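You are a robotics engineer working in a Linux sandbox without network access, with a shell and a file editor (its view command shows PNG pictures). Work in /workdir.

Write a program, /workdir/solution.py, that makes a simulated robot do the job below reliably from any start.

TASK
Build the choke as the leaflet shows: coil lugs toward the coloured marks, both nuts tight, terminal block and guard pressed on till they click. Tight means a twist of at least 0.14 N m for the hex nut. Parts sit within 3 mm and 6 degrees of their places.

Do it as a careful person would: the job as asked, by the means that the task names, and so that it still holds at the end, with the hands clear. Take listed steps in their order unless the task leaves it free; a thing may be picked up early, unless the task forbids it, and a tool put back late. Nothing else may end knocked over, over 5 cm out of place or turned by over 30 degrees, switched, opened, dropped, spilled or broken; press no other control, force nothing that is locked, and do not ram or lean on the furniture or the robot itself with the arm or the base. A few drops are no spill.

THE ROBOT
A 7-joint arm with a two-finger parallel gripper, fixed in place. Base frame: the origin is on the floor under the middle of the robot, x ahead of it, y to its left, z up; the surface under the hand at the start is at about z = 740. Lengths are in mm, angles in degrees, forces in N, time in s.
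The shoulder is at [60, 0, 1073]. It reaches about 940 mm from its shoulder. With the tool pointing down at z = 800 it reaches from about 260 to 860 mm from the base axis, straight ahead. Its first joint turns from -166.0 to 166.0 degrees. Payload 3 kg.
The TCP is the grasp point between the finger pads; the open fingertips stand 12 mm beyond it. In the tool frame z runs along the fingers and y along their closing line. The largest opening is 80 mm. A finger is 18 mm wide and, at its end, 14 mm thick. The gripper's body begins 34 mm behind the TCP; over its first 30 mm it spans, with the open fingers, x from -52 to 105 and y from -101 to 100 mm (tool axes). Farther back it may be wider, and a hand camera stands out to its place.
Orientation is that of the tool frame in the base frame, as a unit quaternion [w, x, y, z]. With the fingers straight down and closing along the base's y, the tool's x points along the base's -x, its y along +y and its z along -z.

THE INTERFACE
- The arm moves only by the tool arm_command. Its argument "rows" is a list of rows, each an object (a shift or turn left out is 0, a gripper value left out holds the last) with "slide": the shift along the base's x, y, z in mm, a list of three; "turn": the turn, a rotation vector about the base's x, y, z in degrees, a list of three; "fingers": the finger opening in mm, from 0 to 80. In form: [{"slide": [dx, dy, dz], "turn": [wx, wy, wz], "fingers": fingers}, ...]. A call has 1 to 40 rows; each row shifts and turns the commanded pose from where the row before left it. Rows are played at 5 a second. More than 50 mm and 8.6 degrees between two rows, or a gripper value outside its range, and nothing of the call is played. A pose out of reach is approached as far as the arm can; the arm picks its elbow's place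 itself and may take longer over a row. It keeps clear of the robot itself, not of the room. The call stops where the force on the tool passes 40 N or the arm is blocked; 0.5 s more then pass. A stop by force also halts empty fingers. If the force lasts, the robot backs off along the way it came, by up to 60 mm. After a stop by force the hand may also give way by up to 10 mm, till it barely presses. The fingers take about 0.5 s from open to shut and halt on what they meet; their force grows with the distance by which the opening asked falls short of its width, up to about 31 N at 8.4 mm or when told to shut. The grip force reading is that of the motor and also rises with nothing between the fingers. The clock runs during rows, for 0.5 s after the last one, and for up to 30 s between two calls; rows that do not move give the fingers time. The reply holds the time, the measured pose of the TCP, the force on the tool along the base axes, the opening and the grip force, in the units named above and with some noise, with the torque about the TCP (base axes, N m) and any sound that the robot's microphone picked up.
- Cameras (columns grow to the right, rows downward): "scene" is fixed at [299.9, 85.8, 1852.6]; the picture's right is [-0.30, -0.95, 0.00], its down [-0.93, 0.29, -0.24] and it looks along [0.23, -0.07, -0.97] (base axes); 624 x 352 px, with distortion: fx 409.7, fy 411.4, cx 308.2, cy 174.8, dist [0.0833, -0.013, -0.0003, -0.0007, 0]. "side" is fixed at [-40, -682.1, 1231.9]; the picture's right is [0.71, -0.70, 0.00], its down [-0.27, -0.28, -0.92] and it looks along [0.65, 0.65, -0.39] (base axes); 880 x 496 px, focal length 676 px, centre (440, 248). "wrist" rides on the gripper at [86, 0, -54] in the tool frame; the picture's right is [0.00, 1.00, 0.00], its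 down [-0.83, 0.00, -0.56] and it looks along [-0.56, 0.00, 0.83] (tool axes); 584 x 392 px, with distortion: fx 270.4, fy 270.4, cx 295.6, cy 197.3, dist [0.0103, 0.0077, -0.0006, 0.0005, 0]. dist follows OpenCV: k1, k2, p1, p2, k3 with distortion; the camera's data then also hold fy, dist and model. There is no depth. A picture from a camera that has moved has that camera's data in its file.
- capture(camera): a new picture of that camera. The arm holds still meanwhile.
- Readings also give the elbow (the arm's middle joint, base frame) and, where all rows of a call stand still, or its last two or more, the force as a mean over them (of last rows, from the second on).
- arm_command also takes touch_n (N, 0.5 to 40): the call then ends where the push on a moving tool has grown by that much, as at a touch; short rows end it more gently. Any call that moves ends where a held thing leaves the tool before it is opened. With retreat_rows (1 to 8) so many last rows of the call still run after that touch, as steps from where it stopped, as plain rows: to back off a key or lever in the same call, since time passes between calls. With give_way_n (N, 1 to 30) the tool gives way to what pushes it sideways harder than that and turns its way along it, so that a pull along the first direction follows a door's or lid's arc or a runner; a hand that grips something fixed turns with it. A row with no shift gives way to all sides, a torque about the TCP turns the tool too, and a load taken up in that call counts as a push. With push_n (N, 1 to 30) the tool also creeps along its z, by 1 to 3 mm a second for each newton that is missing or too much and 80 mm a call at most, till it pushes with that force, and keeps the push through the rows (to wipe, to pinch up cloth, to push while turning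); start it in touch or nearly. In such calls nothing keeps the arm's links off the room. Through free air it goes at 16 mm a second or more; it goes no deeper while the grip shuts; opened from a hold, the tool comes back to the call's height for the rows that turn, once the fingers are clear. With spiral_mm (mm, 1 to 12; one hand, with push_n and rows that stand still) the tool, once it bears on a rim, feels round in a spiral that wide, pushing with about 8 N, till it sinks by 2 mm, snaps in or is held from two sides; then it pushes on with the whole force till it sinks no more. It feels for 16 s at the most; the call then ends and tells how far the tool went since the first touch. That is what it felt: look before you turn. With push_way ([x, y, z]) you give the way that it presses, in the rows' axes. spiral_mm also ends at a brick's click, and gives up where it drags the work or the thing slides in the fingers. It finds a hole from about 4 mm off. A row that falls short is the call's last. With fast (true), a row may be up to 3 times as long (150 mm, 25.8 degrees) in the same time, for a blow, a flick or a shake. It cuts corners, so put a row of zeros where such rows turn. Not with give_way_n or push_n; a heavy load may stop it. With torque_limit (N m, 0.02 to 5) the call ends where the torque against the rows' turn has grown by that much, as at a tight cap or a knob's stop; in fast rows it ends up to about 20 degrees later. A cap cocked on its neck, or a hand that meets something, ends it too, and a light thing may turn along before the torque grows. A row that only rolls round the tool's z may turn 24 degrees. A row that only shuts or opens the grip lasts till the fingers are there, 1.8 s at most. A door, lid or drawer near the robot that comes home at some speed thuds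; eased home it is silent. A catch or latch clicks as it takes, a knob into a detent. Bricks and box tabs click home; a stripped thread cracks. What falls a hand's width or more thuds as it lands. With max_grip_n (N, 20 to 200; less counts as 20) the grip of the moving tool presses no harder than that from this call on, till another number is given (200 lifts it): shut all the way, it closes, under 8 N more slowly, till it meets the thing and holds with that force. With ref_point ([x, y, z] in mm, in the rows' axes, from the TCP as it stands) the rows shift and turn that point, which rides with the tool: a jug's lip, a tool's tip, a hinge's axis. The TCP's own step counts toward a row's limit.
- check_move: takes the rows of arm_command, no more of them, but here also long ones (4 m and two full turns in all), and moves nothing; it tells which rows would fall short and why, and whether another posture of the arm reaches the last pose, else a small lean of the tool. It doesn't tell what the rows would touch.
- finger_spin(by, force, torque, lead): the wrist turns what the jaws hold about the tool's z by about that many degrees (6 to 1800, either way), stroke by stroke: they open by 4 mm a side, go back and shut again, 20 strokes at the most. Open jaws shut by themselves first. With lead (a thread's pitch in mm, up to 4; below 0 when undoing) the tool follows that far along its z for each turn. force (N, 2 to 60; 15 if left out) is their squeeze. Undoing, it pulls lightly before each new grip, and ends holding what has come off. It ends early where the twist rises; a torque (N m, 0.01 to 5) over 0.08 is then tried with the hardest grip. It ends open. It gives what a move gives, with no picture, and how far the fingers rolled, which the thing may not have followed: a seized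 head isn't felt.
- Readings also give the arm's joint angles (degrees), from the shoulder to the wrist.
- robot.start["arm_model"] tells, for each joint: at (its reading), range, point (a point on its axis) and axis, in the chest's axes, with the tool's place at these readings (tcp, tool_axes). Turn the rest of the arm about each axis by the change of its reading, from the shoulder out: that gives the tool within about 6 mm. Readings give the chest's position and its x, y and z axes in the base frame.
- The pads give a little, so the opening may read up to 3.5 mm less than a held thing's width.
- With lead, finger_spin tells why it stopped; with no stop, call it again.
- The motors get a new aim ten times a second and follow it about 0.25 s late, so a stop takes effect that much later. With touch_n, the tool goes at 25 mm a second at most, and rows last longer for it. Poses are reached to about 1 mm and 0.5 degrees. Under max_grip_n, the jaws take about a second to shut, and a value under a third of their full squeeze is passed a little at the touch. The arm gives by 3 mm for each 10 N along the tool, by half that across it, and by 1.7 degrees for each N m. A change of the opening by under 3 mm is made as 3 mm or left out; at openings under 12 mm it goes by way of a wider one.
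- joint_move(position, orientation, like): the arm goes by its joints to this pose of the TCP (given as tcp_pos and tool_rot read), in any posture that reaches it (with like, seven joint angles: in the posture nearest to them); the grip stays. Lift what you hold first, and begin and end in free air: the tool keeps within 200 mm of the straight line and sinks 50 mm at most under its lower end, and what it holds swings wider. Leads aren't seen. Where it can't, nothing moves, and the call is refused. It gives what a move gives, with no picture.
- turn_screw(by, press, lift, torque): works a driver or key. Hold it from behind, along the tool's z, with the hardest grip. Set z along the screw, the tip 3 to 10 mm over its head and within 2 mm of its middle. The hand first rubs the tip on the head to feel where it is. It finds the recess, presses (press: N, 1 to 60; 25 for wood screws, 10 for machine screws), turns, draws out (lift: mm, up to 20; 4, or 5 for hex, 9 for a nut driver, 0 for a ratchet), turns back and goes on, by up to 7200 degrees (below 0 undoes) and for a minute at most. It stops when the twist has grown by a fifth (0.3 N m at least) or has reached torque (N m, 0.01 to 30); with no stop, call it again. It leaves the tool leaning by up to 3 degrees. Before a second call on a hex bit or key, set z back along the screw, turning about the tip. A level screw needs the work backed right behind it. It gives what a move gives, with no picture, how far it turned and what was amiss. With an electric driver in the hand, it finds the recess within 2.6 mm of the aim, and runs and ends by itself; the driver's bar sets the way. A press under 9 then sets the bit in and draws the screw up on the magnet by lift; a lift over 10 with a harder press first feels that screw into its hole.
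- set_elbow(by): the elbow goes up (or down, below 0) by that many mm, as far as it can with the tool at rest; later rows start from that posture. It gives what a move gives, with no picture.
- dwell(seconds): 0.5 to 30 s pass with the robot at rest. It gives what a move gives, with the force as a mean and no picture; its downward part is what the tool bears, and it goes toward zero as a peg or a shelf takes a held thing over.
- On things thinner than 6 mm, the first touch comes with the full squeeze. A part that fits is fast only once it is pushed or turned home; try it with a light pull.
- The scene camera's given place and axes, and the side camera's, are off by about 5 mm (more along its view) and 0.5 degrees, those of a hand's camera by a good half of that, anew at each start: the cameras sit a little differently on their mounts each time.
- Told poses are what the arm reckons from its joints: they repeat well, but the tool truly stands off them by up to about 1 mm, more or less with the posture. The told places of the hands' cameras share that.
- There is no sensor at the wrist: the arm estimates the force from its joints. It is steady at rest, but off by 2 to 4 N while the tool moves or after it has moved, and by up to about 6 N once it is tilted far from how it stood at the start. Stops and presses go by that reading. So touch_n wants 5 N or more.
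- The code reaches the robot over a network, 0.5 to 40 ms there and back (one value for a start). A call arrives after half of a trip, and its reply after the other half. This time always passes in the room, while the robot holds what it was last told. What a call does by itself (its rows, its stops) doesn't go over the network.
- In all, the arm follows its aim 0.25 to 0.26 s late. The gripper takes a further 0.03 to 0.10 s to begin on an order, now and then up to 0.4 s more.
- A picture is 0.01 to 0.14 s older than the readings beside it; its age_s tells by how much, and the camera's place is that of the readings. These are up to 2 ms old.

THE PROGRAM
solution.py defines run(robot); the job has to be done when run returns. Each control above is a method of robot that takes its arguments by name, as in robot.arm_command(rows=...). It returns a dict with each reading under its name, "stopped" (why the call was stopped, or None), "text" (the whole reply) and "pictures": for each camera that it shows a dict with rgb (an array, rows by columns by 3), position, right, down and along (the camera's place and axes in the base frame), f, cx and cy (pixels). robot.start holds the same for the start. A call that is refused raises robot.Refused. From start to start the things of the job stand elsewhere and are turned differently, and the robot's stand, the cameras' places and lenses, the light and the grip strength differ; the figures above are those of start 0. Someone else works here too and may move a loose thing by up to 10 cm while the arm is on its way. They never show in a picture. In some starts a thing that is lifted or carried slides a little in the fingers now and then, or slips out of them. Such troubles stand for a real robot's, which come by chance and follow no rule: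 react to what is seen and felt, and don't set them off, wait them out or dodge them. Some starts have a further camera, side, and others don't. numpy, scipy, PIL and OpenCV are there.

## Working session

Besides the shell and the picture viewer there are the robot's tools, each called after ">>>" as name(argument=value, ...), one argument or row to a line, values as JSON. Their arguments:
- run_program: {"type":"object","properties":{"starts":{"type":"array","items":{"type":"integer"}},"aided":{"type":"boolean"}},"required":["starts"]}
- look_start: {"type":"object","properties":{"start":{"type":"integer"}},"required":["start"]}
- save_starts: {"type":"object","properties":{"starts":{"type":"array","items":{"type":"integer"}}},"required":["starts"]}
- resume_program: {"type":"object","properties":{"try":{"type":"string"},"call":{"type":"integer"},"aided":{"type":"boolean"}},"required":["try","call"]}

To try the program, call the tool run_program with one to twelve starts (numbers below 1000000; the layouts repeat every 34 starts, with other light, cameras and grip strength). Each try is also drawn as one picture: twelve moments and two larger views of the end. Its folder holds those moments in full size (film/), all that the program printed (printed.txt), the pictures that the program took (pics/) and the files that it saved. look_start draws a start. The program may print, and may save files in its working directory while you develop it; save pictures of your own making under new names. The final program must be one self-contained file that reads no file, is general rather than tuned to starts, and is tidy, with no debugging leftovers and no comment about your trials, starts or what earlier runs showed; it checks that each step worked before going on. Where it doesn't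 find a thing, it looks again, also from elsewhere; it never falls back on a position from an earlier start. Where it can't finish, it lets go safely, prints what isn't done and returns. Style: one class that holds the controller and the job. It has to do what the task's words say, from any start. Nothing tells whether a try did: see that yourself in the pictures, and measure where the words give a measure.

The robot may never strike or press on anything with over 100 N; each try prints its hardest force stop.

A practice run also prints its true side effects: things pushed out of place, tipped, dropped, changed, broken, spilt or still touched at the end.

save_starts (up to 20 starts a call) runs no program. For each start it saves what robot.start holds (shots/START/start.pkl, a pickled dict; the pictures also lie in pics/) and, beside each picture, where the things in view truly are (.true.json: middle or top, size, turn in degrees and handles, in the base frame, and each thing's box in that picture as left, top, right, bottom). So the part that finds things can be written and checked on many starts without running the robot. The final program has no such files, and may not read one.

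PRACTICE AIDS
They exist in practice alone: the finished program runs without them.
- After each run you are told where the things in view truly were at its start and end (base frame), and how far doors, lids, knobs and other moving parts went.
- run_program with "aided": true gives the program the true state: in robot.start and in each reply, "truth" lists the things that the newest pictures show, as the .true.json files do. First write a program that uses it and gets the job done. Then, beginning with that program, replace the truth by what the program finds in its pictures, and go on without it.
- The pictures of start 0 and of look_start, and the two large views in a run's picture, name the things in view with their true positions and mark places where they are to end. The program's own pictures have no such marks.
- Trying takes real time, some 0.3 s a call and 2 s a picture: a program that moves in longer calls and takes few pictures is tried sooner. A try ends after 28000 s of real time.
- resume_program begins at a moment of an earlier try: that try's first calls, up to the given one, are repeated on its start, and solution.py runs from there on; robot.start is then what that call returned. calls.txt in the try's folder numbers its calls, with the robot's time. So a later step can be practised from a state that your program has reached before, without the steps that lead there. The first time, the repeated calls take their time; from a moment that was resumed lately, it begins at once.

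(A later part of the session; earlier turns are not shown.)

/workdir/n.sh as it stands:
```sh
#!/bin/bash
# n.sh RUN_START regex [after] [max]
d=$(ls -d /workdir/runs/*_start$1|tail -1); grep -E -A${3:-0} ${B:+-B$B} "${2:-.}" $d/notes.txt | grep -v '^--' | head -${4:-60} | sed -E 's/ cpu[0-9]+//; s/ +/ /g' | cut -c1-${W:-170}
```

>>> run_program(
  starts=[72,73,74,78,79,80,69,70,71,75,76,77],
)

```text
start 72: the program ran to its end; ended at 1367 s after 815 calls; force stops 0; side effects: none; picture: runs/028_start72/film.png
truly, at the start (base frame, mm): choke core middle [551.0, 380.0, 808.0], turned -54.0 degrees; insulating collar middle [420.0, 553.0, 752.0], turned 81.0 degrees; insulating collar middle [234.0, 727.0, 744.0], turned -45.0 degrees; choke coil middle [524.0, 604.0, 763.0], turned -152.0 degrees; insulating collar middle [116.0, 550.0, 751.0], turned 42.0 degrees; insulating collar middle [601.0, 538.0, 744.0], turned 72.0 degrees; choke coil middle [255.0, 438.0, 771.0], turned 111.0 degrees; insulating collar middle [389.0, 267.0, 744.0], turned -48.0 degrees; insulating collar middle [163.0, 617.0, 749.0], turned 39.0 degrees; choke coil middle [352.0, 807.0, 763.0], turned -27.0 degrees; iron yoke middle [766.0, 187.0, 759.0], turned 141.0 degrees; clamp bar middle [803.0, 213.0, 755.0], turned -43.0 degrees; hex nut middle [557.0, 230.0, 746.0], turned 121.0 degrees; hex nut middle [835.0, 306.0, 746.0], turned 33.0 degrees; terminal block middle [754.0, -61.0, 758.0], turned 142.0 degrees; terminal guard middle [520.0, 133.0, 753.0], turned 134.0 degrees
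truly, at the end (base frame, mm): choke core middle [551.0, 380.0, 808.0], turned -54.0 degrees; insulating collar middle [587.0, 330.0, 772.0], turned 125.0 degrees; insulating collar middle [588.0, 331.0, 826.0], turned -54.0 degrees; choke coil middle [511.0, 428.0, 799.0], turned -54.0 degrees; insulating collar middle [552.0, 380.0, 826.0], turned -54.0 degrees; insulating collar middle [516.0, 431.0, 772.0], turned -54.0 degrees; choke coil middle [548.0, 377.0, 799.0], turned -54.0 degrees; insulating collar middle [551.0, 380.0, 772.0], turned 126.0 degrees; insulating collar middle [515.0, 431.0, 826.0], turned -54.0 degrees; choke coil middle [584.0, 328.0, 799.0], turned -54.0 degrees; iron yoke middle [552.0, 380.0, 842.0], turned -54.0 degrees; clamp bar middle [552.0, 381.0, 860.0], turned 126.0 degrees; hex nut middle [490.0, 466.0, 867.0], turned 82.0 degrees; hex nut middle [612.0, 295.0, 867.0], turned -8.0 degrees; terminal block middle [552.0, 381.0, 873.0], turned -54.0 degrees; terminal guard middle [552.0, 381.0, 882.0], turned -54.0 degrees
terminal block: laid oddly
terminal guard: laid oddly
terminal guard: the guard caught on its way down
terminal guard: the guard was not held so that it could go on
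The choke is built.

start 73: the program ran to its end; ended at 1791 s after 963 calls; force stops 0; side effects: none; picture: runs/028_start73/film.png
truly, at the start (base frame, mm): choke core middle [403.0, 431.0, 808.0], turned -45.0 degrees; insulating collar middle [248.0, 370.0, 744.0], turned -61.0 degrees; insulating collar middle [83.0, 682.0, 752.0], turned 128.0 degrees; choke coil middle [140.0, 621.0, 771.0], turned 81.0 degrees; insulating collar middle [-12.0, 654.0, 749.0], turned 55.0 degrees; insulating collar middle [348.0, 679.0, 749.0], turned -28.0 degrees; choke coil middle [390.0, 289.0, 763.0], turned -85.0 degrees; insulating collar middle [291.0, 277.0, 744.0], turned -134.0 degrees; insulating collar middle [322.0, 768.0, 744.0], turned 146.0 degrees; choke coil middle [435.0, 595.0, 763.0], turned 68.0 degrees; iron yoke middle [668.0, 288.0, 759.0], turned -90.0 degrees; clamp bar middle [673.0, 100.0, 755.0], turned -52.0 degrees; hex nut middle [566.0, 158.0, 754.0], turned -35.0 degrees; hex nut middle [603.0, 441.0, 746.0], turned -152.0 degrees; terminal block middle [502.0, 482.0, 752.0], turned -31.0 degrees; terminal guard middle [740.0, 169.0, 755.0], turned -162.0 degrees
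truly, at the end (base frame, mm): choke core middle [403.0, 431.0, 808.0], turned -45.0 degrees; insulating collar middle [360.0, 475.0, 772.0], turned 135.0 degrees; insulating collar middle [359.0, 476.0, 826.0], turned -45.0 degrees; choke coil middle [356.0, 472.0, 799.0], turned -45.0 degrees; insulating collar middle [403.0, 430.0, 826.0], turned -45.0 degrees; insulating collar middle [447.0, 387.0, 772.0], turned -45.0 degrees; choke coil middle [400.0, 427.0, 799.0], turned -46.0 degrees; insulating collar middle [403.0, 431.0, 772.0], turned 134.0 degrees; insulating collar middle [447.0, 387.0, 826.0], turned -45.0 degrees; choke coil middle [444.0, 384.0, 799.0], turned -45.0 degrees; iron yoke middle [403.0, 431.0, 842.0], turned 135.0 degrees; clamp bar middle [404.0, 431.0, 860.0], turned 135.0 degrees; hex nut middle [477.0, 357.0, 867.0], turned 180.0 degrees; hex nut middle [329.0, 505.0, 867.0], turned -147.0 degrees; terminal block middle [404.0, 431.0, 873.0], turned -45.0 degrees; terminal guard middle [404.0, 431.0, 882.0], turned -45.0 degrees
lower collar at the yellow mark: the collar slipped out of the fingers
green coil: the coil slipped out of the fingers
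terminal block: laid oddly
terminal guard: the fingers missed the guard
terminal guard: the fingers missed the guard
terminal guard: the arm was stopped on its way
terminal guard: the fingers met something beside the guard
terminal guard: the guard caught on its way down
terminal guard: the guard was not held so that it could go on
The choke is built.

start 74: the program ran to its end; ended at 485 s after 273 calls; force stops 0; side effects: none; picture: runs/028_start74/film.png
truly, at the start (base frame, mm): choke core middle [457.0, -360.0, 808.0], turned -48.0 degrees; insulating collar middle [672.0, -183.0, 752.0], turned -16.0 degrees; insulating collar middle [596.0, -45.0, 751.0], turned 12.0 degrees; choke coil middle [744.0, -387.0, 763.0], turned -41.0 degrees; insulating collar middle [852.0, -34.0, 744.0], turned -55.0 degrees; insulating collar middle [876.0, -110.0, 744.0], turned -43.0 degrees; choke coil middle [906.0, -200.0, 767.0], turned -41.0 degrees; insulating collar middle [482.0, -138.0, 748.0], turned -50.0 degrees; insulating collar middle [809.0, -293.0, 749.0], turned 17.0 degrees; choke coil middle [749.0, -227.0, 771.0], turned -45.0 degrees; iron yoke middle [350.0, -654.0, 759.0], turned -121.0 degrees; clamp bar middle [188.0, -643.0, 754.0], turned 67.0 degrees; hex nut middle [411.0, -463.0, 754.0], turned 37.0 degrees; hex nut middle [60.0, -545.0, 746.0], turned 81.0 degrees; terminal block middle [622.0, -458.0, 752.0], turned -99.0 degrees; terminal guard middle [563.0, -302.0, 747.0], turned -74.0 degrees
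truly, at the end (base frame, mm): choke core middle [457.0, -360.0, 808.0], turned -48.0 degrees; insulating collar middle [457.0, -360.0, 772.0], turned 132.0 degrees; insulating collar middle [499.0, -406.0, 771.0], turned 132.0 degrees; choke coil middle [412.0, -316.0, 799.0], turned -48.0 degrees; insulating collar middle [852.0, -34.0, 744.0], turned -55.0 degrees; insulating collar middle [613.0, -98.0, 752.0], turned 0.0 degrees; choke coil middle [914.0, -116.0, 769.0], turned -50.0 degrees; insulating collar middle [415.0, -314.0, 772.0], turned -48.0 degrees; insulating collar middle [809.0, -293.0, 749.0], turned 17.0 degrees; choke coil middle [749.0, -227.0, 771.0], turned -45.0 degrees; iron yoke middle [350.0, -654.0, 759.0], turned -121.0 degrees; clamp bar middle [188.0, -643.0, 754.0], turned 67.0 degrees; hex nut middle [411.0, -463.0, 754.0], turned 37.0 degrees; hex nut middle [60.0, -545.0, 746.0], turned 81.0 degrees; terminal block middle [622.0, -458.0, 752.0], turned -99.0 degrees; terminal guard middle [563.0, -302.0, 747.0], turned -74.0 degrees
lower collar at the red mark: the collar was not held so that it could go on
green coil: the coil slipped out of the fingers
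green coil: there is no clear way for the arm
green coil: there is no clear way for the arm
green coil: there is no clear way for the arm
green coil: there is no clear way for the arm
green coil: there is no clear way for the arm
green coil: there is no clear way for the arm
green coil: there is no clear way for the arm
Not done: green coil, red coil, upper collar at the yellow mark, upper collar at the green mark, upper collar at the red mark, iron yoke, clamp bar, nut at the yellow end, nut at the red end, terminal block, terminal guard

start 78: the program ran to its end; ended at 1378 s after 827 calls; force stops 0; side effects: none; picture: runs/028_start78/film.png
truly, at the start (base frame, mm): choke core middle [481.0, 379.0, 808.0], turned 130.0 degrees; insulating collar middle [404.0, 688.0, 744.0], turned -166.0 degrees; insulating collar middle [32.0, 583.0, 744.0], turned 52.0 degrees; choke coil middle [205.0, 648.0, 771.0], turned 73.0 degrees; insulating collar middle [164.0, 478.0, 752.0], turned -45.0 degrees; insulating collar middle [356.0, 312.0, 744.0], turned -145.0 degrees; choke coil middle [235.0, 774.0, 768.0], turned 53.0 degrees; insulating collar middle [253.0, 440.0, 752.0], turned 90.0 degrees; insulating collar middle [603.0, 434.0, 744.0], turned 46.0 degrees; choke coil middle [452.0, 567.0, 768.0], turned 28.0 degrees; iron yoke middle [678.0, 186.0, 759.0], turned -45.0 degrees; clamp bar middle [834.0, 232.0, 753.0], turned 83.0 degrees; hex nut middle [675.0, 236.0, 754.0], turned -122.0 degrees; hex nut middle [645.0, 395.0, 746.0], turned -132.0 degrees; terminal block middle [644.0, 62.0, 760.0], turned -17.0 degrees; terminal guard middle [719.0, -64.0, 753.0], turned -175.0 degrees
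truly, at the end (base frame, mm): choke core middle [481.0, 379.0, 808.0], turned 130.0 degrees; insulating collar middle [522.0, 332.0, 826.0], turned -50.0 degrees; insulating collar middle [442.0, 426.0, 826.0], turned -50.0 degrees; choke coil middle [525.0, 335.0, 799.0], turned 130.0 degrees; insulating collar middle [482.0, 379.0, 826.0], turned -50.0 degrees; insulating collar middle [482.0, 379.0, 772.0], turned -50.0 degrees; choke coil middle [485.0, 382.0, 799.0], turned 130.0 degrees; insulating collar middle [442.0, 426.0, 772.0], turned -50.0 degrees; insulating collar middle [522.0, 332.0, 772.0], turned 131.0 degrees; choke coil middle [445.0, 429.0, 799.0], turned 130.0 degrees; iron yoke middle [482.0, 379.0, 842.0], turned -50.0 degrees; clamp bar middle [482.0, 378.0, 860.0], turned 130.0 degrees; hex nut middle [414.0, 459.0, 867.0], turned -122.0 degrees; hex nut middle [549.0, 298.0, 867.0], turned 91.0 degrees; terminal block middle [482.0, 378.0, 873.0], turned 130.0 degrees; terminal guard middle [482.0, 378.0, 882.0], turned -50.0 degrees
lower collar at the red mark: something has been moved
red coil: the coil slipped out of the fingers
terminal block: laid oddly
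terminal block: the block slipped out of the fingers
terminal guard: laid oddly
The choke is built.

start 79: the program ran to its end; ended at 1577 s after 907 calls; force stops 1, the hardest at 40 N; side effects: none; picture: runs/028_start79/film.png
truly, at the start (base frame, mm): choke core middle [513.0, -332.0, 808.0], turned -138.0 degrees; insulating collar middle [694.0, 114.0, 749.0], turned 115.0 degrees; insulating collar middle [883.0, 2.0, 744.0], turned 174.0 degrees; choke coil middle [666.0, 5.0, 771.0], turned 130.0 degrees; insulating collar middle [658.0, -106.0, 752.0], turned -103.0 degrees; insulating collar middle [783.0, -216.0, 752.0], turned -17.0 degrees; choke coil middle [651.0, -354.0, 763.0], turned 144.0 degrees; insulating collar middle [358.0, -221.0, 744.0], turned 131.0 degrees; insulating collar middle [482.0, -125.0, 744.0], turned 47.0 degrees; choke coil middle [469.0, -231.0, 763.0], turned 7.0 degrees; iron yoke middle [352.0, -499.0, 759.0], turned -170.0 degrees; clamp bar middle [509.0, -552.0, 747.0], turned -140.0 degrees; hex nut middle [266.0, -345.0, 754.0], turned 146.0 degrees; hex nut middle [494.0, -668.0, 746.0], turned -154.0 degrees; terminal block middle [69.0, -531.0, 758.0], turned 159.0 degrees; terminal guard middle [312.0, -384.0, 755.0], turned -156.0 degrees
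truly, at the end (base frame, mm): choke core middle [513.0, -332.0, 808.0], turned -138.0 degrees; insulating collar middle [513.0, -332.0, 826.0], turned -138.0 degrees; insulating collar middle [467.0, -373.0, 826.0], turned 44.0 degrees; choke coil middle [556.0, -287.0, 799.0], turned -138.0 degrees; insulating collar middle [467.0, -373.0, 772.0], turned -137.0 degrees; insulating collar middle [559.0, -291.0, 826.0], turned 42.0 degrees; choke coil middle [510.0, -329.0, 799.0], turned -138.0 degrees; insulating collar middle [559.0, -291.0, 772.0], turned 42.0 degrees; insulating collar middle [512.0, -332.0, 772.0], turned -138.0 degrees; choke coil middle [464.0, -370.0, 799.0], turned -138.0 degrees; iron yoke middle [513.0, -332.0, 842.0], turned 42.0 degrees; clamp bar middle [513.0, -332.0, 860.0], turned 42.0 degrees; hex nut middle [591.0, -262.0, 867.0], turned 123.0 degrees; hex nut middle [435.0, -402.0, 866.0], turned 79.0 degrees; terminal block middle [513.0, -332.0, 873.0], turned 42.0 degrees; terminal guard middle [513.0, -332.0, 882.0], turned 42.0 degrees
lower collar at the green mark: the collar slipped out of the fingers
green coil: the coil slipped out of the fingers
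terminal block: laid oddly
terminal guard: laid oddly
terminal guard: the guard caught on its way down
terminal guard: the guard was not held so that it could go on
The choke is built.

start 80: the program ran to its end; ended at 1416 s after 838 calls; force stops 0; side effects: none; picture: runs/028_start80/film.png
truly, at the start (base frame, mm): choke core middle [474.0, 290.0, 808.0], turned -45.0 degrees; insulating collar middle [47.0, 480.0, 752.0], turned -145.0 degrees; insulating collar middle [100.0, 391.0, 750.0], turned -148.0 degrees; choke coil middle [242.0, 639.0, 771.0], turned -31.0 degrees; insulating collar middle [304.0, 259.0, 744.0], turned -118.0 degrees; insulating collar middle [224.0, 478.0, 752.0], turned -48.0 degrees; choke coil middle [314.0, 438.0, 771.0], turned 164.0 degrees; insulating collar middle [503.0, 415.0, 744.0], turned -82.0 degrees; insulating collar middle [375.0, 572.0, 749.0], turned -157.0 degrees; choke coil middle [416.0, 498.0, 771.0], turned 2.0 degrees; iron yoke middle [715.0, 138.0, 759.0], turned -53.0 degrees; clamp bar middle [835.0, 83.0, 755.0], turned 35.0 degrees; hex nut middle [456.0, 184.0, 746.0], turned -137.0 degrees; hex nut middle [785.0, -11.0, 754.0], turned 126.0 degrees; terminal block middle [852.0, 184.0, 757.0], turned -165.0 degrees; terminal guard middle [610.0, 328.0, 747.0], turned 138.0 degrees
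truly, at the end (base frame, mm): choke core middle [474.0, 290.0, 808.0], turned -45.0 degrees; insulating collar middle [474.0, 290.0, 826.0], turned 135.0 degrees; insulating collar middle [518.0, 247.0, 772.0], turned 135.0 degrees; choke coil middle [427.0, 331.0, 799.0], turned -45.0 degrees; insulating collar middle [517.0, 246.0, 826.0], turned -45.0 degrees; insulating collar middle [474.0, 290.0, 772.0], turned 135.0 degrees; choke coil middle [471.0, 287.0, 799.0], turned -45.0 degrees; insulating collar middle [431.0, 334.0, 772.0], turned 135.0 degrees; insulating collar middle [430.0, 334.0, 826.0], turned 135.0 degrees; choke coil middle [514.0, 243.0, 799.0], turned -45.0 degrees; iron yoke middle [474.0, 290.0, 842.0], turned 135.0 degrees; clamp bar middle [474.0, 291.0, 860.0], turned -45.0 degrees; hex nut middle [548.0, 216.0, 866.0], turned 39.0 degrees; terminal block middle [474.0, 291.0, 873.0], turned 135.0 degrees; terminal guard middle [474.0, 291.0, 882.0], turned -46.0 degrees; leaflet middle [746.0, 465.0, 873.0], turned -46.0 degrees
lower collar at the green mark: the collar slipped out of the fingers
red coil: the coil is not where it was
terminal guard: laid oddly
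terminal guard: something has been moved
terminal guard: the guard caught on its way down
The choke is built.

start 69: the program ran to its end; ended at 1384 s after 825 calls; force stops 0; side effects: choke coil2 on the floor; picture: runs/028_start69/film.png
truly, at the start (base frame, mm): choke core middle [320.0, -433.0, 808.0], turned -137.0 degrees; insulating collar middle [534.0, -30.0, 751.0], turned -4.0 degrees; insulating collar middle [480.0, -121.0, 752.0], turned -38.0 degrees; choke coil middle [698.0, -321.0, 763.0], turned -61.0 degrees; insulating collar middle [738.0, -162.0, 744.0], turned 147.0 degrees; insulating collar middle [264.0, -251.0, 744.0], turned -39.0 degrees; choke coil middle [421.0, -45.0, 763.0], turned 128.0 degrees; insulating collar middle [368.0, -114.0, 749.0], turned 118.0 degrees; insulating collar middle [208.0, -306.0, 744.0], turned 18.0 degrees; choke coil middle [592.0, -402.0, 763.0], turned -41.0 degrees; iron yoke middle [370.0, -623.0, 751.0], turned 55.0 degrees; clamp bar middle [-47.0, -744.0, 755.0], turned 138.0 degrees; hex nut middle [34.0, -467.0, 754.0], turned -48.0 degrees; hex nut middle [11.0, -668.0, 754.0], turned -74.0 degrees; terminal block middle [144.0, -406.0, 752.0], turned -71.0 degrees; terminal guard middle [111.0, -631.0, 755.0], turned 133.0 degrees
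truly, at the end (base frame, mm): choke core middle [320.0, -433.0, 808.0], turned -137.0 degrees; insulating collar middle [535.0, -30.0, 751.0], turned -4.0 degrees; insulating collar middle [480.0, -121.0, 752.0], turned -38.0 degrees; choke coil middle [362.0, -387.0, 799.0], turned -137.0 degrees; insulating collar middle [738.0, -162.0, 744.0], turned 147.0 degrees; insulating collar middle [321.0, -433.0, 772.0], turned 43.0 degrees; choke coil middle [318.0, -430.0, 799.0], turned -137.0 degrees; insulating collar middle [275.0, -475.0, 771.0], turned -137.0 degrees; insulating collar middle [366.0, -391.0, 772.0], turned 43.0 degrees; choke coil middle [571.0, -11.0, 23.0], turned 55.0 degrees; iron yoke middle [370.0, -623.0, 751.0], turned 55.0 degrees; clamp bar middle [-47.0, -744.0, 755.0], turned 138.0 degrees; hex nut middle [34.0, -467.0, 754.0], turned -48.0 degrees; hex nut middle [11.0, -668.0, 754.0], turned -74.0 degrees; terminal block middle [144.0, -406.0, 752.0], turned -71.0 degrees; terminal guard middle [111.0, -631.0, 755.0], turned 133.0 degrees
lower collar at the yellow mark: something has been moved
yellow coil: the coil slipped out of the fingers
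red coil: the coil slipped out of the fingers
red coil: no coil is to be found
red coil: no coil is to be found
red coil: no coil is to be found
red coil: no coil is to be found
red coil: no coil is to be found
red coil: no coil is to be found
red coil: no coil is to be found
Not done: red coil, upper collar at the yellow mark, upper collar at the green mark, upper collar at the red mark, iron yoke, clamp bar, nut at the yellow end, nut at the red end, terminal block, terminal guard

start 70: the program ran to its end; ended at 5559 s after 2225 calls; force stops 0; side effects: none; picture: runs/028_start70/film.png
truly, at the start (base frame, mm): choke core middle [472.0, 408.0, 808.0], turned 128.0 degrees; insulating collar middle [-77.0, 584.0, 744.0], turned 160.0 degrees; insulating collar middle [372.0, 557.0, 750.0], turned 56.0 degrees; choke coil middle [107.0, 434.0, 771.0], turned -177.0 degrees; insulating collar middle [304.0, 371.0, 744.0], turned -118.0 degrees; insulating collar middle [86.0, 576.0, 752.0], turned 19.0 degrees; choke coil middle [147.0, 734.0, 769.0], turned 107.0 degrees; insulating collar middle [245.0, 294.0, 744.0], turned -107.0 degrees; insulating collar middle [257.0, 566.0, 752.0], turned 104.0 degrees; choke coil middle [44.0, 681.0, 763.0], turned -169.0 degrees; iron yoke middle [721.0, 28.0, 757.0], turned 149.0 degrees; clamp bar middle [682.0, 229.0, 755.0], turned -63.0 degrees; hex nut middle [596.0, -103.0, 746.0], turned 64.0 degrees; hex nut middle [355.0, 221.0, 746.0], turned -62.0 degrees; terminal block middle [466.0, 178.0, 760.0], turned -73.0 degrees; terminal guard middle [626.0, 118.0, 755.0], turned -90.0 degrees
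truly, at the end (base frame, mm): choke core middle [472.0, 408.0, 808.0], turned 128.0 degrees; insulating collar middle [434.0, 457.0, 826.0], turned -51.0 degrees; insulating collar middle [472.0, 408.0, 772.0], turned 128.0 degrees; choke coil middle [514.0, 362.0, 799.0], turned 128.0 degrees; insulating collar middle [510.0, 360.0, 772.0], turned -52.0 degrees; insulating collar middle [472.0, 408.0, 826.0], turned 128.0 degrees; choke coil middle [475.0, 411.0, 799.0], turned 130.0 degrees; insulating collar middle [434.0, 457.0, 772.0], turned 128.0 degrees; insulating collar middle [511.0, 360.0, 826.0], turned 128.0 degrees; choke coil middle [437.0, 460.0, 799.0], turned 128.0 degrees; iron yoke middle [184.0, 548.0, 759.0], turned -120.0 degrees; clamp bar middle [682.0, 229.0, 755.0], turned -63.0 degrees; hex nut middle [596.0, -103.0, 746.0], turned 64.0 degrees; hex nut middle [355.0, 221.0, 746.0], turned -62.0 degrees; terminal block middle [466.0, 178.0, 760.0], turned -73.0 degrees; terminal guard middle [626.0, 118.0, 755.0], turned -90.0 degrees
green coil: the coil slipped out of the fingers
green coil: no coil could be taken
red coil: the coil slipped out of the fingers
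iron yoke: the yoke slipped out of the fingers
iron yoke: no yoke is to be found
iron yoke: no yoke is to be found
iron yoke: no yoke could be taken
iron yoke: no yoke is to be found
iron yoke: no yoke is to be found
iron yoke: no yoke is to be found
iron yoke: no yoke is to be found
Not done: iron yoke, clamp bar, nut at the yellow end, nut at the red end, terminal block, terminal guard

start 71: the program ran to its end; ended at 1464 s after 871 calls; force stops 0; side effects: none; picture: runs/028_start71/film.png
truly, at the start (base frame, mm): choke core middle [485.0, 365.0, 808.0], turned -43.0 degrees; insulating collar middle [299.0, 370.0, 744.0], turned 102.0 degrees; insulating collar middle [134.0, 544.0, 752.0], turned -130.0 degrees; choke coil middle [317.0, 688.0, 771.0], turned 137.0 degrees; insulating collar middle [88.0, 618.0, 752.0], turned 162.0 degrees; insulating collar middle [566.0, 546.0, 744.0], turned 17.0 degrees; choke coil middle [260.0, 577.0, 771.0], turned -95.0 degrees; insulating collar middle [412.0, 277.0, 744.0], turned -85.0 degrees; insulating collar middle [596.0, 437.0, 744.0], turned -147.0 degrees; choke coil middle [442.0, 758.0, 763.0], turned 141.0 degrees; iron yoke middle [824.0, -33.0, 756.0], turned 170.0 degrees; clamp bar middle [749.0, 355.0, 747.0], turned 151.0 degrees; hex nut middle [639.0, 222.0, 754.0], turned 62.0 degrees; hex nut middle [817.0, 139.0, 754.0], turned 94.0 degrees; terminal block middle [735.0, 125.0, 760.0], turned -47.0 degrees; terminal guard middle [865.0, 72.0, 753.0], turned -175.0 degrees
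truly, at the end (base frame, mm): choke core middle [485.0, 365.0, 808.0], turned -43.0 degrees; insulating collar middle [485.0, 365.0, 772.0], turned -43.0 degrees; insulating collar middle [531.0, 323.0, 826.0], turned -43.0 degrees; choke coil middle [437.0, 404.0, 799.0], turned -43.0 degrees; insulating collar middle [440.0, 407.0, 826.0], turned -43.0 degrees; insulating collar middle [530.0, 323.0, 772.0], turned 136.0 degrees; choke coil middle [482.0, 362.0, 799.0], turned -42.0 degrees; insulating collar middle [440.0, 407.0, 772.0], turned 137.0 degrees; insulating collar middle [485.0, 365.0, 826.0], turned 137.0 degrees; choke coil middle [527.0, 320.0, 799.0], turned -43.0 degrees; iron yoke middle [485.0, 365.0, 842.0], turned 137.0 degrees; clamp bar middle [485.0, 365.0, 860.0], turned -43.0 degrees; hex nut middle [408.0, 437.0, 867.0], turned -24.0 degrees; hex nut middle [562.0, 294.0, 867.0], turned -122.0 degrees; terminal block middle [485.0, 365.0, 873.0], turned 137.0 degrees; terminal guard middle [485.0, 365.0, 882.0], turned 137.0 degrees
lower collar at the green mark: the collar slipped out of the fingers
lower collar at the green mark: there is no clear way for the arm
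red coil: the coil slipped out of the fingers
red coil: the coil slipped out of the fingers
upper collar at the green mark: the collar slipped out of the fingers
upper collar at the green mark: the collar slipped out of the fingers
upper collar at the green mark: the collar slipped out of the fingers
iron yoke: the yoke slipped out of the fingers
The choke is built.

start 75: the program ran to its end; ended at 1266 s after 737 calls; force stops 0; side effects: choke coil2 was dropped, not set down; choke yoke was dropped, not set down; choke block was dropped, not set down; picture: runs/028_start75/film.png
truly, at the start (base frame, mm): choke core middle [618.0, 66.0, 808.0], turned -90.0 degrees; insulating collar middle [528.0, 448.0, 752.0], turned -20.0 degrees; insulating collar middle [386.0, 180.0, 744.0], turned -121.0 degrees; choke coil middle [673.0, 328.0, 771.0], turned 23.0 degrees; insulating collar middle [389.0, 381.0, 749.0], turned -23.0 degrees; insulating collar middle [728.0, 193.0, 744.0], turned 135.0 degrees; choke coil middle [600.0, 568.0, 763.0], turned -59.0 degrees; insulating collar middle [617.0, 235.0, 752.0], turned -106.0 degrees; insulating collar middle [726.0, 45.0, 744.0], turned -137.0 degrees; choke coil middle [559.0, 362.0, 771.0], turned 52.0 degrees; iron yoke middle [490.0, 86.0, 751.0], turned -127.0 degrees; clamp bar middle [492.0, -441.0, 747.0], turned -164.0 degrees; hex nut middle [615.0, -203.0, 754.0], turned 36.0 degrees; hex nut middle [840.0, -209.0, 746.0], turned 120.0 degrees; terminal block middle [408.0, -44.0, 752.0], turned -7.0 degrees; terminal guard middle [681.0, -237.0, 755.0], turned 103.0 degrees
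truly, at the end (base frame, mm): choke core middle [618.0, 66.0, 808.0], turned -90.0 degrees; insulating collar middle [618.0, 4.0, 826.0], turned -90.0 degrees; insulating collar middle [618.0, 128.0, 826.0], turned 90.0 degrees; choke coil middle [613.0, 128.0, 799.0], turned -90.0 degrees; insulating collar middle [618.0, 66.0, 826.0], turned 90.0 degrees; insulating collar middle [618.0, 66.0, 772.0], turned -90.0 degrees; choke coil middle [613.0, 66.0, 799.0], turned -90.0 degrees; insulating collar middle [617.0, 4.0, 772.0], turned -91.0 degrees; insulating collar middle [619.0, 127.0, 772.0], turned 90.0 degrees; choke coil middle [613.0, 4.0, 799.0], turned -90.0 degrees; iron yoke middle [618.0, 66.0, 842.0], turned 90.0 degrees; clamp bar middle [618.0, 65.0, 860.0], turned 90.0 degrees; hex nut middle [618.0, 171.0, 867.0], turned 168.0 degrees; hex nut middle [618.0, -39.0, 867.0], turned 16.0 degrees; terminal block middle [618.0, 65.0, 873.0], turned -90.0 degrees; terminal guard middle [618.0, 65.0, 882.0], turned -90.0 degrees
lower collar at the yellow mark: the collar slipped out of the fingers
green coil: the coil slipped out of the fingers
red coil: the coil slipped out of the fingers
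iron yoke: the yoke slipped out of the fingers
terminal block: the block slipped out of the fingers
The choke is built.

start 76: the program ran to its end; ended at 925 s after 506 calls; force stops 0; side effects: choke yoke on the floor; picture: runs/028_start76/film.png
truly, at the start (base frame, mm): choke core middle [403.0, 382.0, 808.0], turned -45.0 degrees; insulating collar middle [67.0, 581.0, 751.0], turned 156.0 degrees; insulating collar middle [277.0, 818.0, 752.0], turned 0.0 degrees; choke coil middle [188.0, 609.0, 771.0], turned 49.0 degrees; insulating collar middle [84.0, 759.0, 744.0], turned 58.0 degrees; insulating collar middle [320.0, 323.0, 744.0], turned -158.0 degrees; choke coil middle [513.0, 468.0, 763.0], turned 89.0 degrees; insulating collar middle [262.0, 662.0, 752.0], turned -106.0 degrees; insulating collar middle [165.0, 472.0, 752.0], turned -140.0 degrees; choke coil middle [365.0, 601.0, 771.0], turned 134.0 degrees; iron yoke middle [677.0, 28.0, 752.0], turned -139.0 degrees; clamp bar middle [821.0, 220.0, 755.0], turned -41.0 degrees; hex nut middle [693.0, 290.0, 754.0], turned 148.0 degrees; hex nut middle [785.0, 0.0, 746.0], turned -6.0 degrees; terminal block middle [663.0, 141.0, 760.0], turned -178.0 degrees; terminal guard middle [560.0, 274.0, 755.0], turned -144.0 degrees
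truly, at the end (base frame, mm): choke core middle [403.0, 382.0, 808.0], turned -45.0 degrees; insulating collar middle [359.0, 425.0, 826.0], turned -45.0 degrees; insulating collar middle [403.0, 381.0, 826.0], turned -45.0 degrees; choke coil middle [356.0, 422.0, 799.0], turned -45.0 degrees; insulating collar middle [447.0, 338.0, 826.0], turned 135.0 degrees; insulating collar middle [359.0, 425.0, 772.0], turned 136.0 degrees; choke coil middle [400.0, 378.0, 799.0], turned -44.0 degrees; insulating collar middle [447.0, 338.0, 772.0], turned -45.0 degrees; insulating collar middle [403.0, 382.0, 772.0], turned 136.0 degrees; choke coil middle [443.0, 334.0, 799.0], turned -45.0 degrees; iron yoke middle [24.0, 486.0, 12.0], turned -7.0 degrees; clamp bar middle [198.0, 586.0, 755.0], turned 80.0 degrees; hex nut middle [693.0, 290.0, 754.0], turned 148.0 degrees; hex nut middle [785.0, 0.0, 746.0], turned -6.0 degrees; terminal block middle [663.0, 141.0, 760.0], turned -178.0 degrees; terminal guard middle [560.0, 274.0, 755.0], turned -144.0 degrees
upper collar at the green mark: the collar slipped out of the fingers
iron yoke: the yoke slipped out of the fingers
iron yoke: the arm was stopped on its way
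iron yoke: the bar slipped out of the fingers
iron yoke: the yoke lies so that the hand cannot take it
iron yoke: the yoke lies so that the hand cannot take it
iron yoke: the yoke lies so that the hand cannot take it
iron yoke: the yoke lies so that the hand cannot take it
iron yoke: the yoke lies so that the hand cannot take it
Not done: iron yoke, clamp bar, nut at the yellow end, nut at the red end, terminal block, terminal guard

start 77: the program ran to its end; ended at 974 s after 635 calls; force stops 0; side effects: none; picture: runs/028_start77/film.png
truly, at the start (base frame, mm): choke core middle [416.0, 356.0, 808.0], turned -43.0 degrees; insulating collar middle [96.0, 535.0, 752.0], turned 32.0 degrees; insulating collar middle [250.0, 532.0, 752.0], turned 0.0 degrees; choke coil middle [68.0, 679.0, 771.0], turned 117.0 degrees; insulating collar middle [377.0, 230.0, 744.0], turned -26.0 degrees; insulating collar middle [105.0, 741.0, 751.0], turned -137.0 degrees; choke coil middle [344.0, 751.0, 763.0], turned 159.0 degrees; insulating collar middle [539.0, 485.0, 744.0], turned 70.0 degrees; insulating collar middle [293.0, 287.0, 744.0], turned -171.0 degrees; choke coil middle [143.0, 639.0, 771.0], turned -49.0 degrees; iron yoke middle [672.0, 320.0, 759.0], turned 48.0 degrees; clamp bar middle [624.0, 65.0, 755.0], turned -43.0 degrees; hex nut middle [737.0, 115.0, 754.0], turned -4.0 degrees; hex nut middle [717.0, 168.0, 754.0], turned 96.0 degrees; terminal block middle [820.0, 322.0, 752.0], turned 143.0 degrees; terminal guard middle [434.0, 169.0, 755.0], turned 19.0 degrees
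truly, at the end (base frame, mm): choke core middle [416.0, 356.0, 808.0], turned -43.0 degrees; insulating collar middle [416.0, 356.0, 826.0], turned -42.0 degrees; insulating collar middle [371.0, 398.0, 826.0], turned -43.0 degrees; choke coil middle [367.0, 395.0, 799.0], turned -43.0 degrees; insulating collar middle [371.0, 398.0, 772.0], turned 137.0 degrees; insulating collar middle [462.0, 314.0, 826.0], turned 137.0 degrees; choke coil middle [413.0, 353.0, 799.0], turned -43.0 degrees; insulating collar middle [461.0, 314.0, 772.0], turned 137.0 degrees; insulating collar middle [416.0, 356.0, 772.0], turned 137.0 degrees; choke coil middle [459.0, 311.0, 799.0], turned -43.0 degrees; iron yoke middle [416.0, 356.0, 842.0], turned -43.0 degrees; clamp bar middle [416.0, 357.0, 860.0], turned 137.0 degrees; hex nut middle [493.0, 285.0, 867.0], turned 54.0 degrees; hex nut middle [339.0, 427.0, 867.0], turned 94.0 degrees; terminal block middle [416.0, 357.0, 873.0], turned -43.0 degrees; terminal guard middle [416.0, 357.0, 882.0], turned -43.0 degrees
terminal block: the block slipped out of the fingers
The choke is built.
```

```bash
cd /workdir; echo == 74; B=4 W=170 ./n.sh 74 'coil slipped' 26 34 | grep -v posture; echo == 69; B=9 W=150 ./n.sh 69 'DROP coil' 3 30| grep -v posture; echo == 76;  B=6 W=170 ./n.sh 76 'yoke slipped' 22 32| grep -v posture
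```

```text
== 74
280 c171 v52 move coil (59 -39 73 [0. 0. 1.] [-11.36 562.59 790.3 71.36 36.95 -12.46])
285 c173 v53 before grasp [ 0.49 0.6 -0.49 -0.41 -0.75 -0.56] 0.71
291 c177 v53 grip 58.80 31.20
293 c178 v53 stop stopped in row 6: the held thing left the tool [ 900.2 -194.1 848.9] (1.70 1.20 1.20) [ -1. 69. -20. 53. 3. 36. 35.]
293 c178 v53 SETBACK the coil slipped out of the fingers
297 c181 v53 STEP green coil
303 c185 v55 SETBACK there is no clear way for the arm
304 c186 v55 STEP green coil
314 c192 v58 fallen coil (([149. 522. 27. -90. -2. 3.] 0.73 1.55) ([149. 522. 27. -90. -2. 3.] 0.73 1.55))
333 c194 v59 inspect coil green [ 0.47 0.51 0.99 -0.69 1.17 -0.29] 0.72 ((-0.01 0.55))
337 c196 v60 inspect coil green [ 0.15 0.05 -0.07 0.09 0.42 -0.17] 0.63 ((-0.01 0.66))
341 c198 v61 inspect coil green [-0.2 0.04 -0.12 0.26 -0.54 0.2 ] 0.64 ((-0.00 1.04))
341 c198 v61 direct None
341 c198 v61 move coil None
341 c198 v61 push coil None
349 c200 v62 inspect collar None [-0.35 -1. -0.75 0.05 0.07 0.21] 0.75 ((1.00 0.36) (1.00 0.36))
355 c202 v63 inspect collar None [-0.02 0.05 0.04 0.1 0.13 -0.13] 0.78 ((1.00 0.76) (1.00 0.76))
359 c204 v64 inspect collar None [-0.02 0.02 0.01 -0.03 -0.01 -0.03] 0.80 ((1.00 1.18) (1.00 1.18))
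359 c204 v64 move collar (50 -18 64 [0. 0. 1.] [-10.26 562.09 763.15 100.26 17.71 3.21])
364 c206 v65 before grasp [ 0.08 0.09 0.06 -0.05 -0.06 0.03] 0.75
369 c210 v65 grip 49.20 31.10
383 c218 v66 inspect coil green [-0.11 0. -0.2 -0.36 -0.16 0.06] 0.75 ((-0.01 0.59))
387 c220 v67 inspect coil green [ 0.13 0.12 0.11 0.38 0.34 -0.19] 0.67 ((-0.00 0.75))
390 c222 v68 inspect coil green [-0.05 0.02 0.01 0.13 -0.18 0.15] 0.66 ((-0.00 1.10))
390 c222 v68 direct None
390 c222 v68 move coil None
390 c222 v68 push coil (True [-28.52 3.99 0.07 0.09 -0.03 0. ] [ -7.96 894.64 805.03 0. -0. -38. ])
400 c226 v69 stop stopped in row 9: changed by as much as was asked [ 946.2 -123.2 813.6] (0.60 0.10 2.00) [-7. 80. -2. 41. 4. 21. -2.]
402 c227 v69 stop None [ 911.1 -119. 804. ] (4.70 -1.40 8.10) [-7. 68. -2. 64. 4. 8. -3.]
403 c228 v69 stop None [ 909.3 -117.8 826.8] (2.60 -1.10 -0.90) [-7. 65. -1. 68. 4. 10. -3.]
406 c230 v70 inspect coil green [-0.05 0.31 1.36 0.04 -3.11 0.01] 0.40 ((0.00 0.14))
== 69
219 c127 v42 settle [ 0.25 0.21 0.39 -0.11 -0.05 0.14]
222 c128 v42 insert lower collar at the red mark [-0.05 -0.31 27.31 0.11 0.05 -0.14] lift 27.47 (0.90 0.60 0.40)
226 c132 v43 seated [ 0.01 -0.11 -1.03 0.17 5.15 0.06] 0.78 0.78
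226 c132 v43 STEP yellow coil
231 c134 v44 inspect coil yellow [-0.77 0.07 0.93 0.19 -0.13 0.1 ] 0.83 ((1.00 0.67) (1.00 0.67) (-0.32 0.11))
231 c134 v44 direct (59 0 73 0.00)
236 c136 v45 before grasp [ 0.3 0.37 -0.32 -0.1 0.35 -0.07] 0.76
242 c140 v45 grip 58.60 38.90
243 c142 v46 in hand [ 1.33 -0.02 -0.87 0.04 -0.7 -0.09] 0.73
248 c143 v46 DROP coil [-67. -2. 178. 0. 0. 5.]
249 c144 v46 SETBACK the coil slipped out of the fingers
250 c145 v46 STEP yellow coil
498 c236 v75 STEP red coil
502 c238 v76 inspect coil red [-0.21 0.78 0.67 0.29 -0.17 0.02] 0.88 ((1.00 0.63) (1.00 0.62))
502 c238 v76 direct (59 0 73 0.00)
510 c240 v77 before grasp [ 0.29 -0.05 -0.31 0.08 -0.09 0.02] 0.86
516 c244 v77 grip 58.60 39.30
517 c246 v78 in hand [ 0.15 -0.21 -0.07 0.4 -0.16 -0.24] 0.72
523 c248 v79 in hand [ 0.46 0.12 -0.06 0.02 1.85 0.05] 0.65
525 c250 v80 in hand [ 0.03 -0.03 0.03 -0.08 0.01 -0.01] 0.64
525 c250 v80 guide [-0.19 0.03 -0.97 0. 0. 0. ] 0.67
526 c251 v80 DROP coil [ 52. -16. 177. -0. 1. 0.]
527 c252 v80 SETBACK the coil slipped out of the fingers
528 c253 v80 heard thud, thud
528 c253 v80 STEP red coil
== 76
547 c336 v92 direct None
547 c336 v92 move yoke (22 32 36 [ 1. -0. -0.] [ 80.29 549.93 822.34 29.71 28.74 -50.38])
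554 c338 v93 before grasp [ 0.13 -0.06 0.01 -0.14 0.01 0.05] 0.76
559 c342 v93 grip 21.90 30.20
568 c344 v93 DROP yoke [-301. -58. 215. -87. -56. -87.]
569 c345 v93 heard thud
569 c345 v93 SETBACK the yoke slipped out of the fingers
570 c346 v93 heard thud
570 c346 v93 STEP iron yoke
585 c353 v96 fallen yoke ()
631 c377 v107 found yoke None [652.88 147.25 824.61 -72.03 68.79 69.79] 0.48 0.22
643 c379 v108 inspect yoke None [ 64.54 92.21 -18.12 36.68 -37.89 85.46] 0.64 ((-0.00 0.20) (-0.00 0.19) (1.00 0.13))
648 c381 v109 inspect yoke None [ 0.29 -0.63 -0.3 -0.06 -0.02 0.01] 0.46 ((-0.00 0.22) (0.98 0.12))
653 c383 v110 inspect yoke None [ 0.05 0.34 0.16 0.1 0.12 -0.16] 0.38 ((-0.00 0.21))
669 c389 v113 fallen yoke ()
701 c401 v118 stop stopped in row 3: the arm was blocked (arm near the robot's body) [-141.3 377.9 1007.1] (1.80 0.50 -2.40) [ 94. -3. 24. 129. 1. 76. -1.]
701 c401 v118 SETBACK the arm was stopped on its way
702 c402 v118 STEP iron yoke
729 c425 v129 found yoke None [709.86 495.13 750.61 -0.16 -0.14 126.74] 0.49 0.33
742 c428 v130 inspect yoke None [-52. 10.01 1.21 89.97 -0.08 0.19] 0.45 ((0.00 0.13) (1.00 0.09))
745 c430 v131 inspect yoke None [-4.15 -0.16 20.29 0.17 -0.02 -0.02] 0.89 ((0.00 0.23) (0.00 0.16) (-0.05 0.02))
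748 c432 v132 inspect yoke None [ 0.17 0.06 -0.02 0. -0.01 -0.01] 0.88 ((0.00 0.34))
748 c432 v132 direct None
```

```bash
cd /workdir && echo == 70; B=5 W=170 ./n.sh 70 'yoke slipped' 30 40 | grep -v posture; echo; W=140 ./n.sh 70 'move coil|push coil|DROP' 0 24
```

```text
== 70
1188 c507 v172 in hand [-0.07 -0.09 0.45 0. -0.12 -0.09] 0.48
1190 c509 v173 in hand [-0.1 -0.16 -0.29 -0.2 0.38 -0.14] 0.50
1190 c509 v173 guide [-0.59 0.04 -0.28 -0. -0. -0. ] 0.54
1192 c510 v173 DROP yoke [ 20. 33. 166. -0. 0. -0.]
1193 c511 v173 heard thud
1193 c511 v173 SETBACK the yoke slipped out of the fingers
1194 c512 v173 STEP iron yoke
1210 c519 v176 fallen yoke (([ 27. 149. 12. 90. 3. 4.] 0.46 0.44) ([ 25. 155. 6. 1. -102. -140.] 0.59 0.33))
1230 c521 v177 inspect yoke None [ 0.03 0.07 -0.3 -0.1 0.18 -0.06] 0.57 ((-0.00 0.23) (-0.00 0.23))
1234 c523 v178 inspect yoke None [-0.15 -0.48 0.13 -0.25 -0.08 -0.02] 0.54 ((0.00 0.39) (0.00 0.39) (1.00 0.18))
1238 c525 v179 inspect yoke None [-0.06 -0.13 0.12 -0.06 0.03 0.07] 0.49 ((0.01 0.49) (0.01 0.49) (-0.10 0.21))
1238 c525 v179 direct None
1238 c525 v179 move yoke (22 -32 36 [-1. 0. 0.] [ 77.84 562.11 822.37 72.16 -55.21 17.77])
1243 c527 v180 before grasp [ 0.16 0.08 0.04 -0.05 0.01 -0.22] 0.50
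1248 c531 v180 grip 21.90 38.20
1258 c535 v180 stop stopped in row 6: changed by as much as was asked [179.2 549.8 822.8] (-2.10 2.40 -1.70) [ 85. 44. 9. 98. -51. 85. -29.]
1267 c539 v181 inspect yoke None [ 0.82 -0.13 0.38 -0.82 -0.08 -0.24] 0.65 ((0.00 0.29) (0.00 0.29) (0.00 0.25))
1271 c541 v182 inspect yoke None [-0.5 0.91 -0.52 0.39 0.1 0.3 ] 0.58 ((-0.00 0.47) (-0.00 0.47))
1276 c543 v183 inspect yoke None [-0.2 0. -0.17 -0.55 0. -0.06] 0.54 ((-0.00 0.62) (0.00 0.61))
1276 c543 v183 direct None
1276 c543 v183 move yoke (24 62 38 [ 0. -0. -1.] [ 77.32 561.96 763.6 162.68 8.33 26.73])
1282 c545 v184 before grasp [0.07 0.08 0.32 0.78 0.06 0.06] 0.50
1287 c549 v184 grip 24.00 38.00
1307 c557 v185 inspect yoke None [ -1.26 0.19 0.39 0.04 -179.63 -0.05] 0.49 ((1.00 0.16) (-1.00 0.16))
1310 c559 v186 inspect yoke None [-0.17 0.37 0.4 0.32 0.31 -0.15] 0.37 ((1.00 0.17) (1.00 0.16))
1314 c561 v187 inspect yoke None [-0.18 -0.46 -0.63 -0.38 -0.62 0.38] 0.40 ((1.00 0.30) (1.00 0.30))
1329 c567 v190 fallen yoke ()
1390 c597 v204 fallen yoke ()
1419 c603 v207 fallen yoke ()
1484 c632 v221 fallen yoke ()
1514 c638 v224 fallen yoke ()

300 c164 v54 DROP coil [157. -53. 147. 0. 0. 11.]
766 c290 v113 move coil (50 25 64 [1. 0. 0.] [ 83.71 446.46 774.8 76.29 -24.29 5.93])
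811 c312 v117 move coil (59 -32 73 [0. 0. 1.] [ 79.86 444.8 792.99 80.14 -29.56 5.14])
1192 c510 v173 DROP yoke [ 20. 33. 166. -0. 0. -0.]
```

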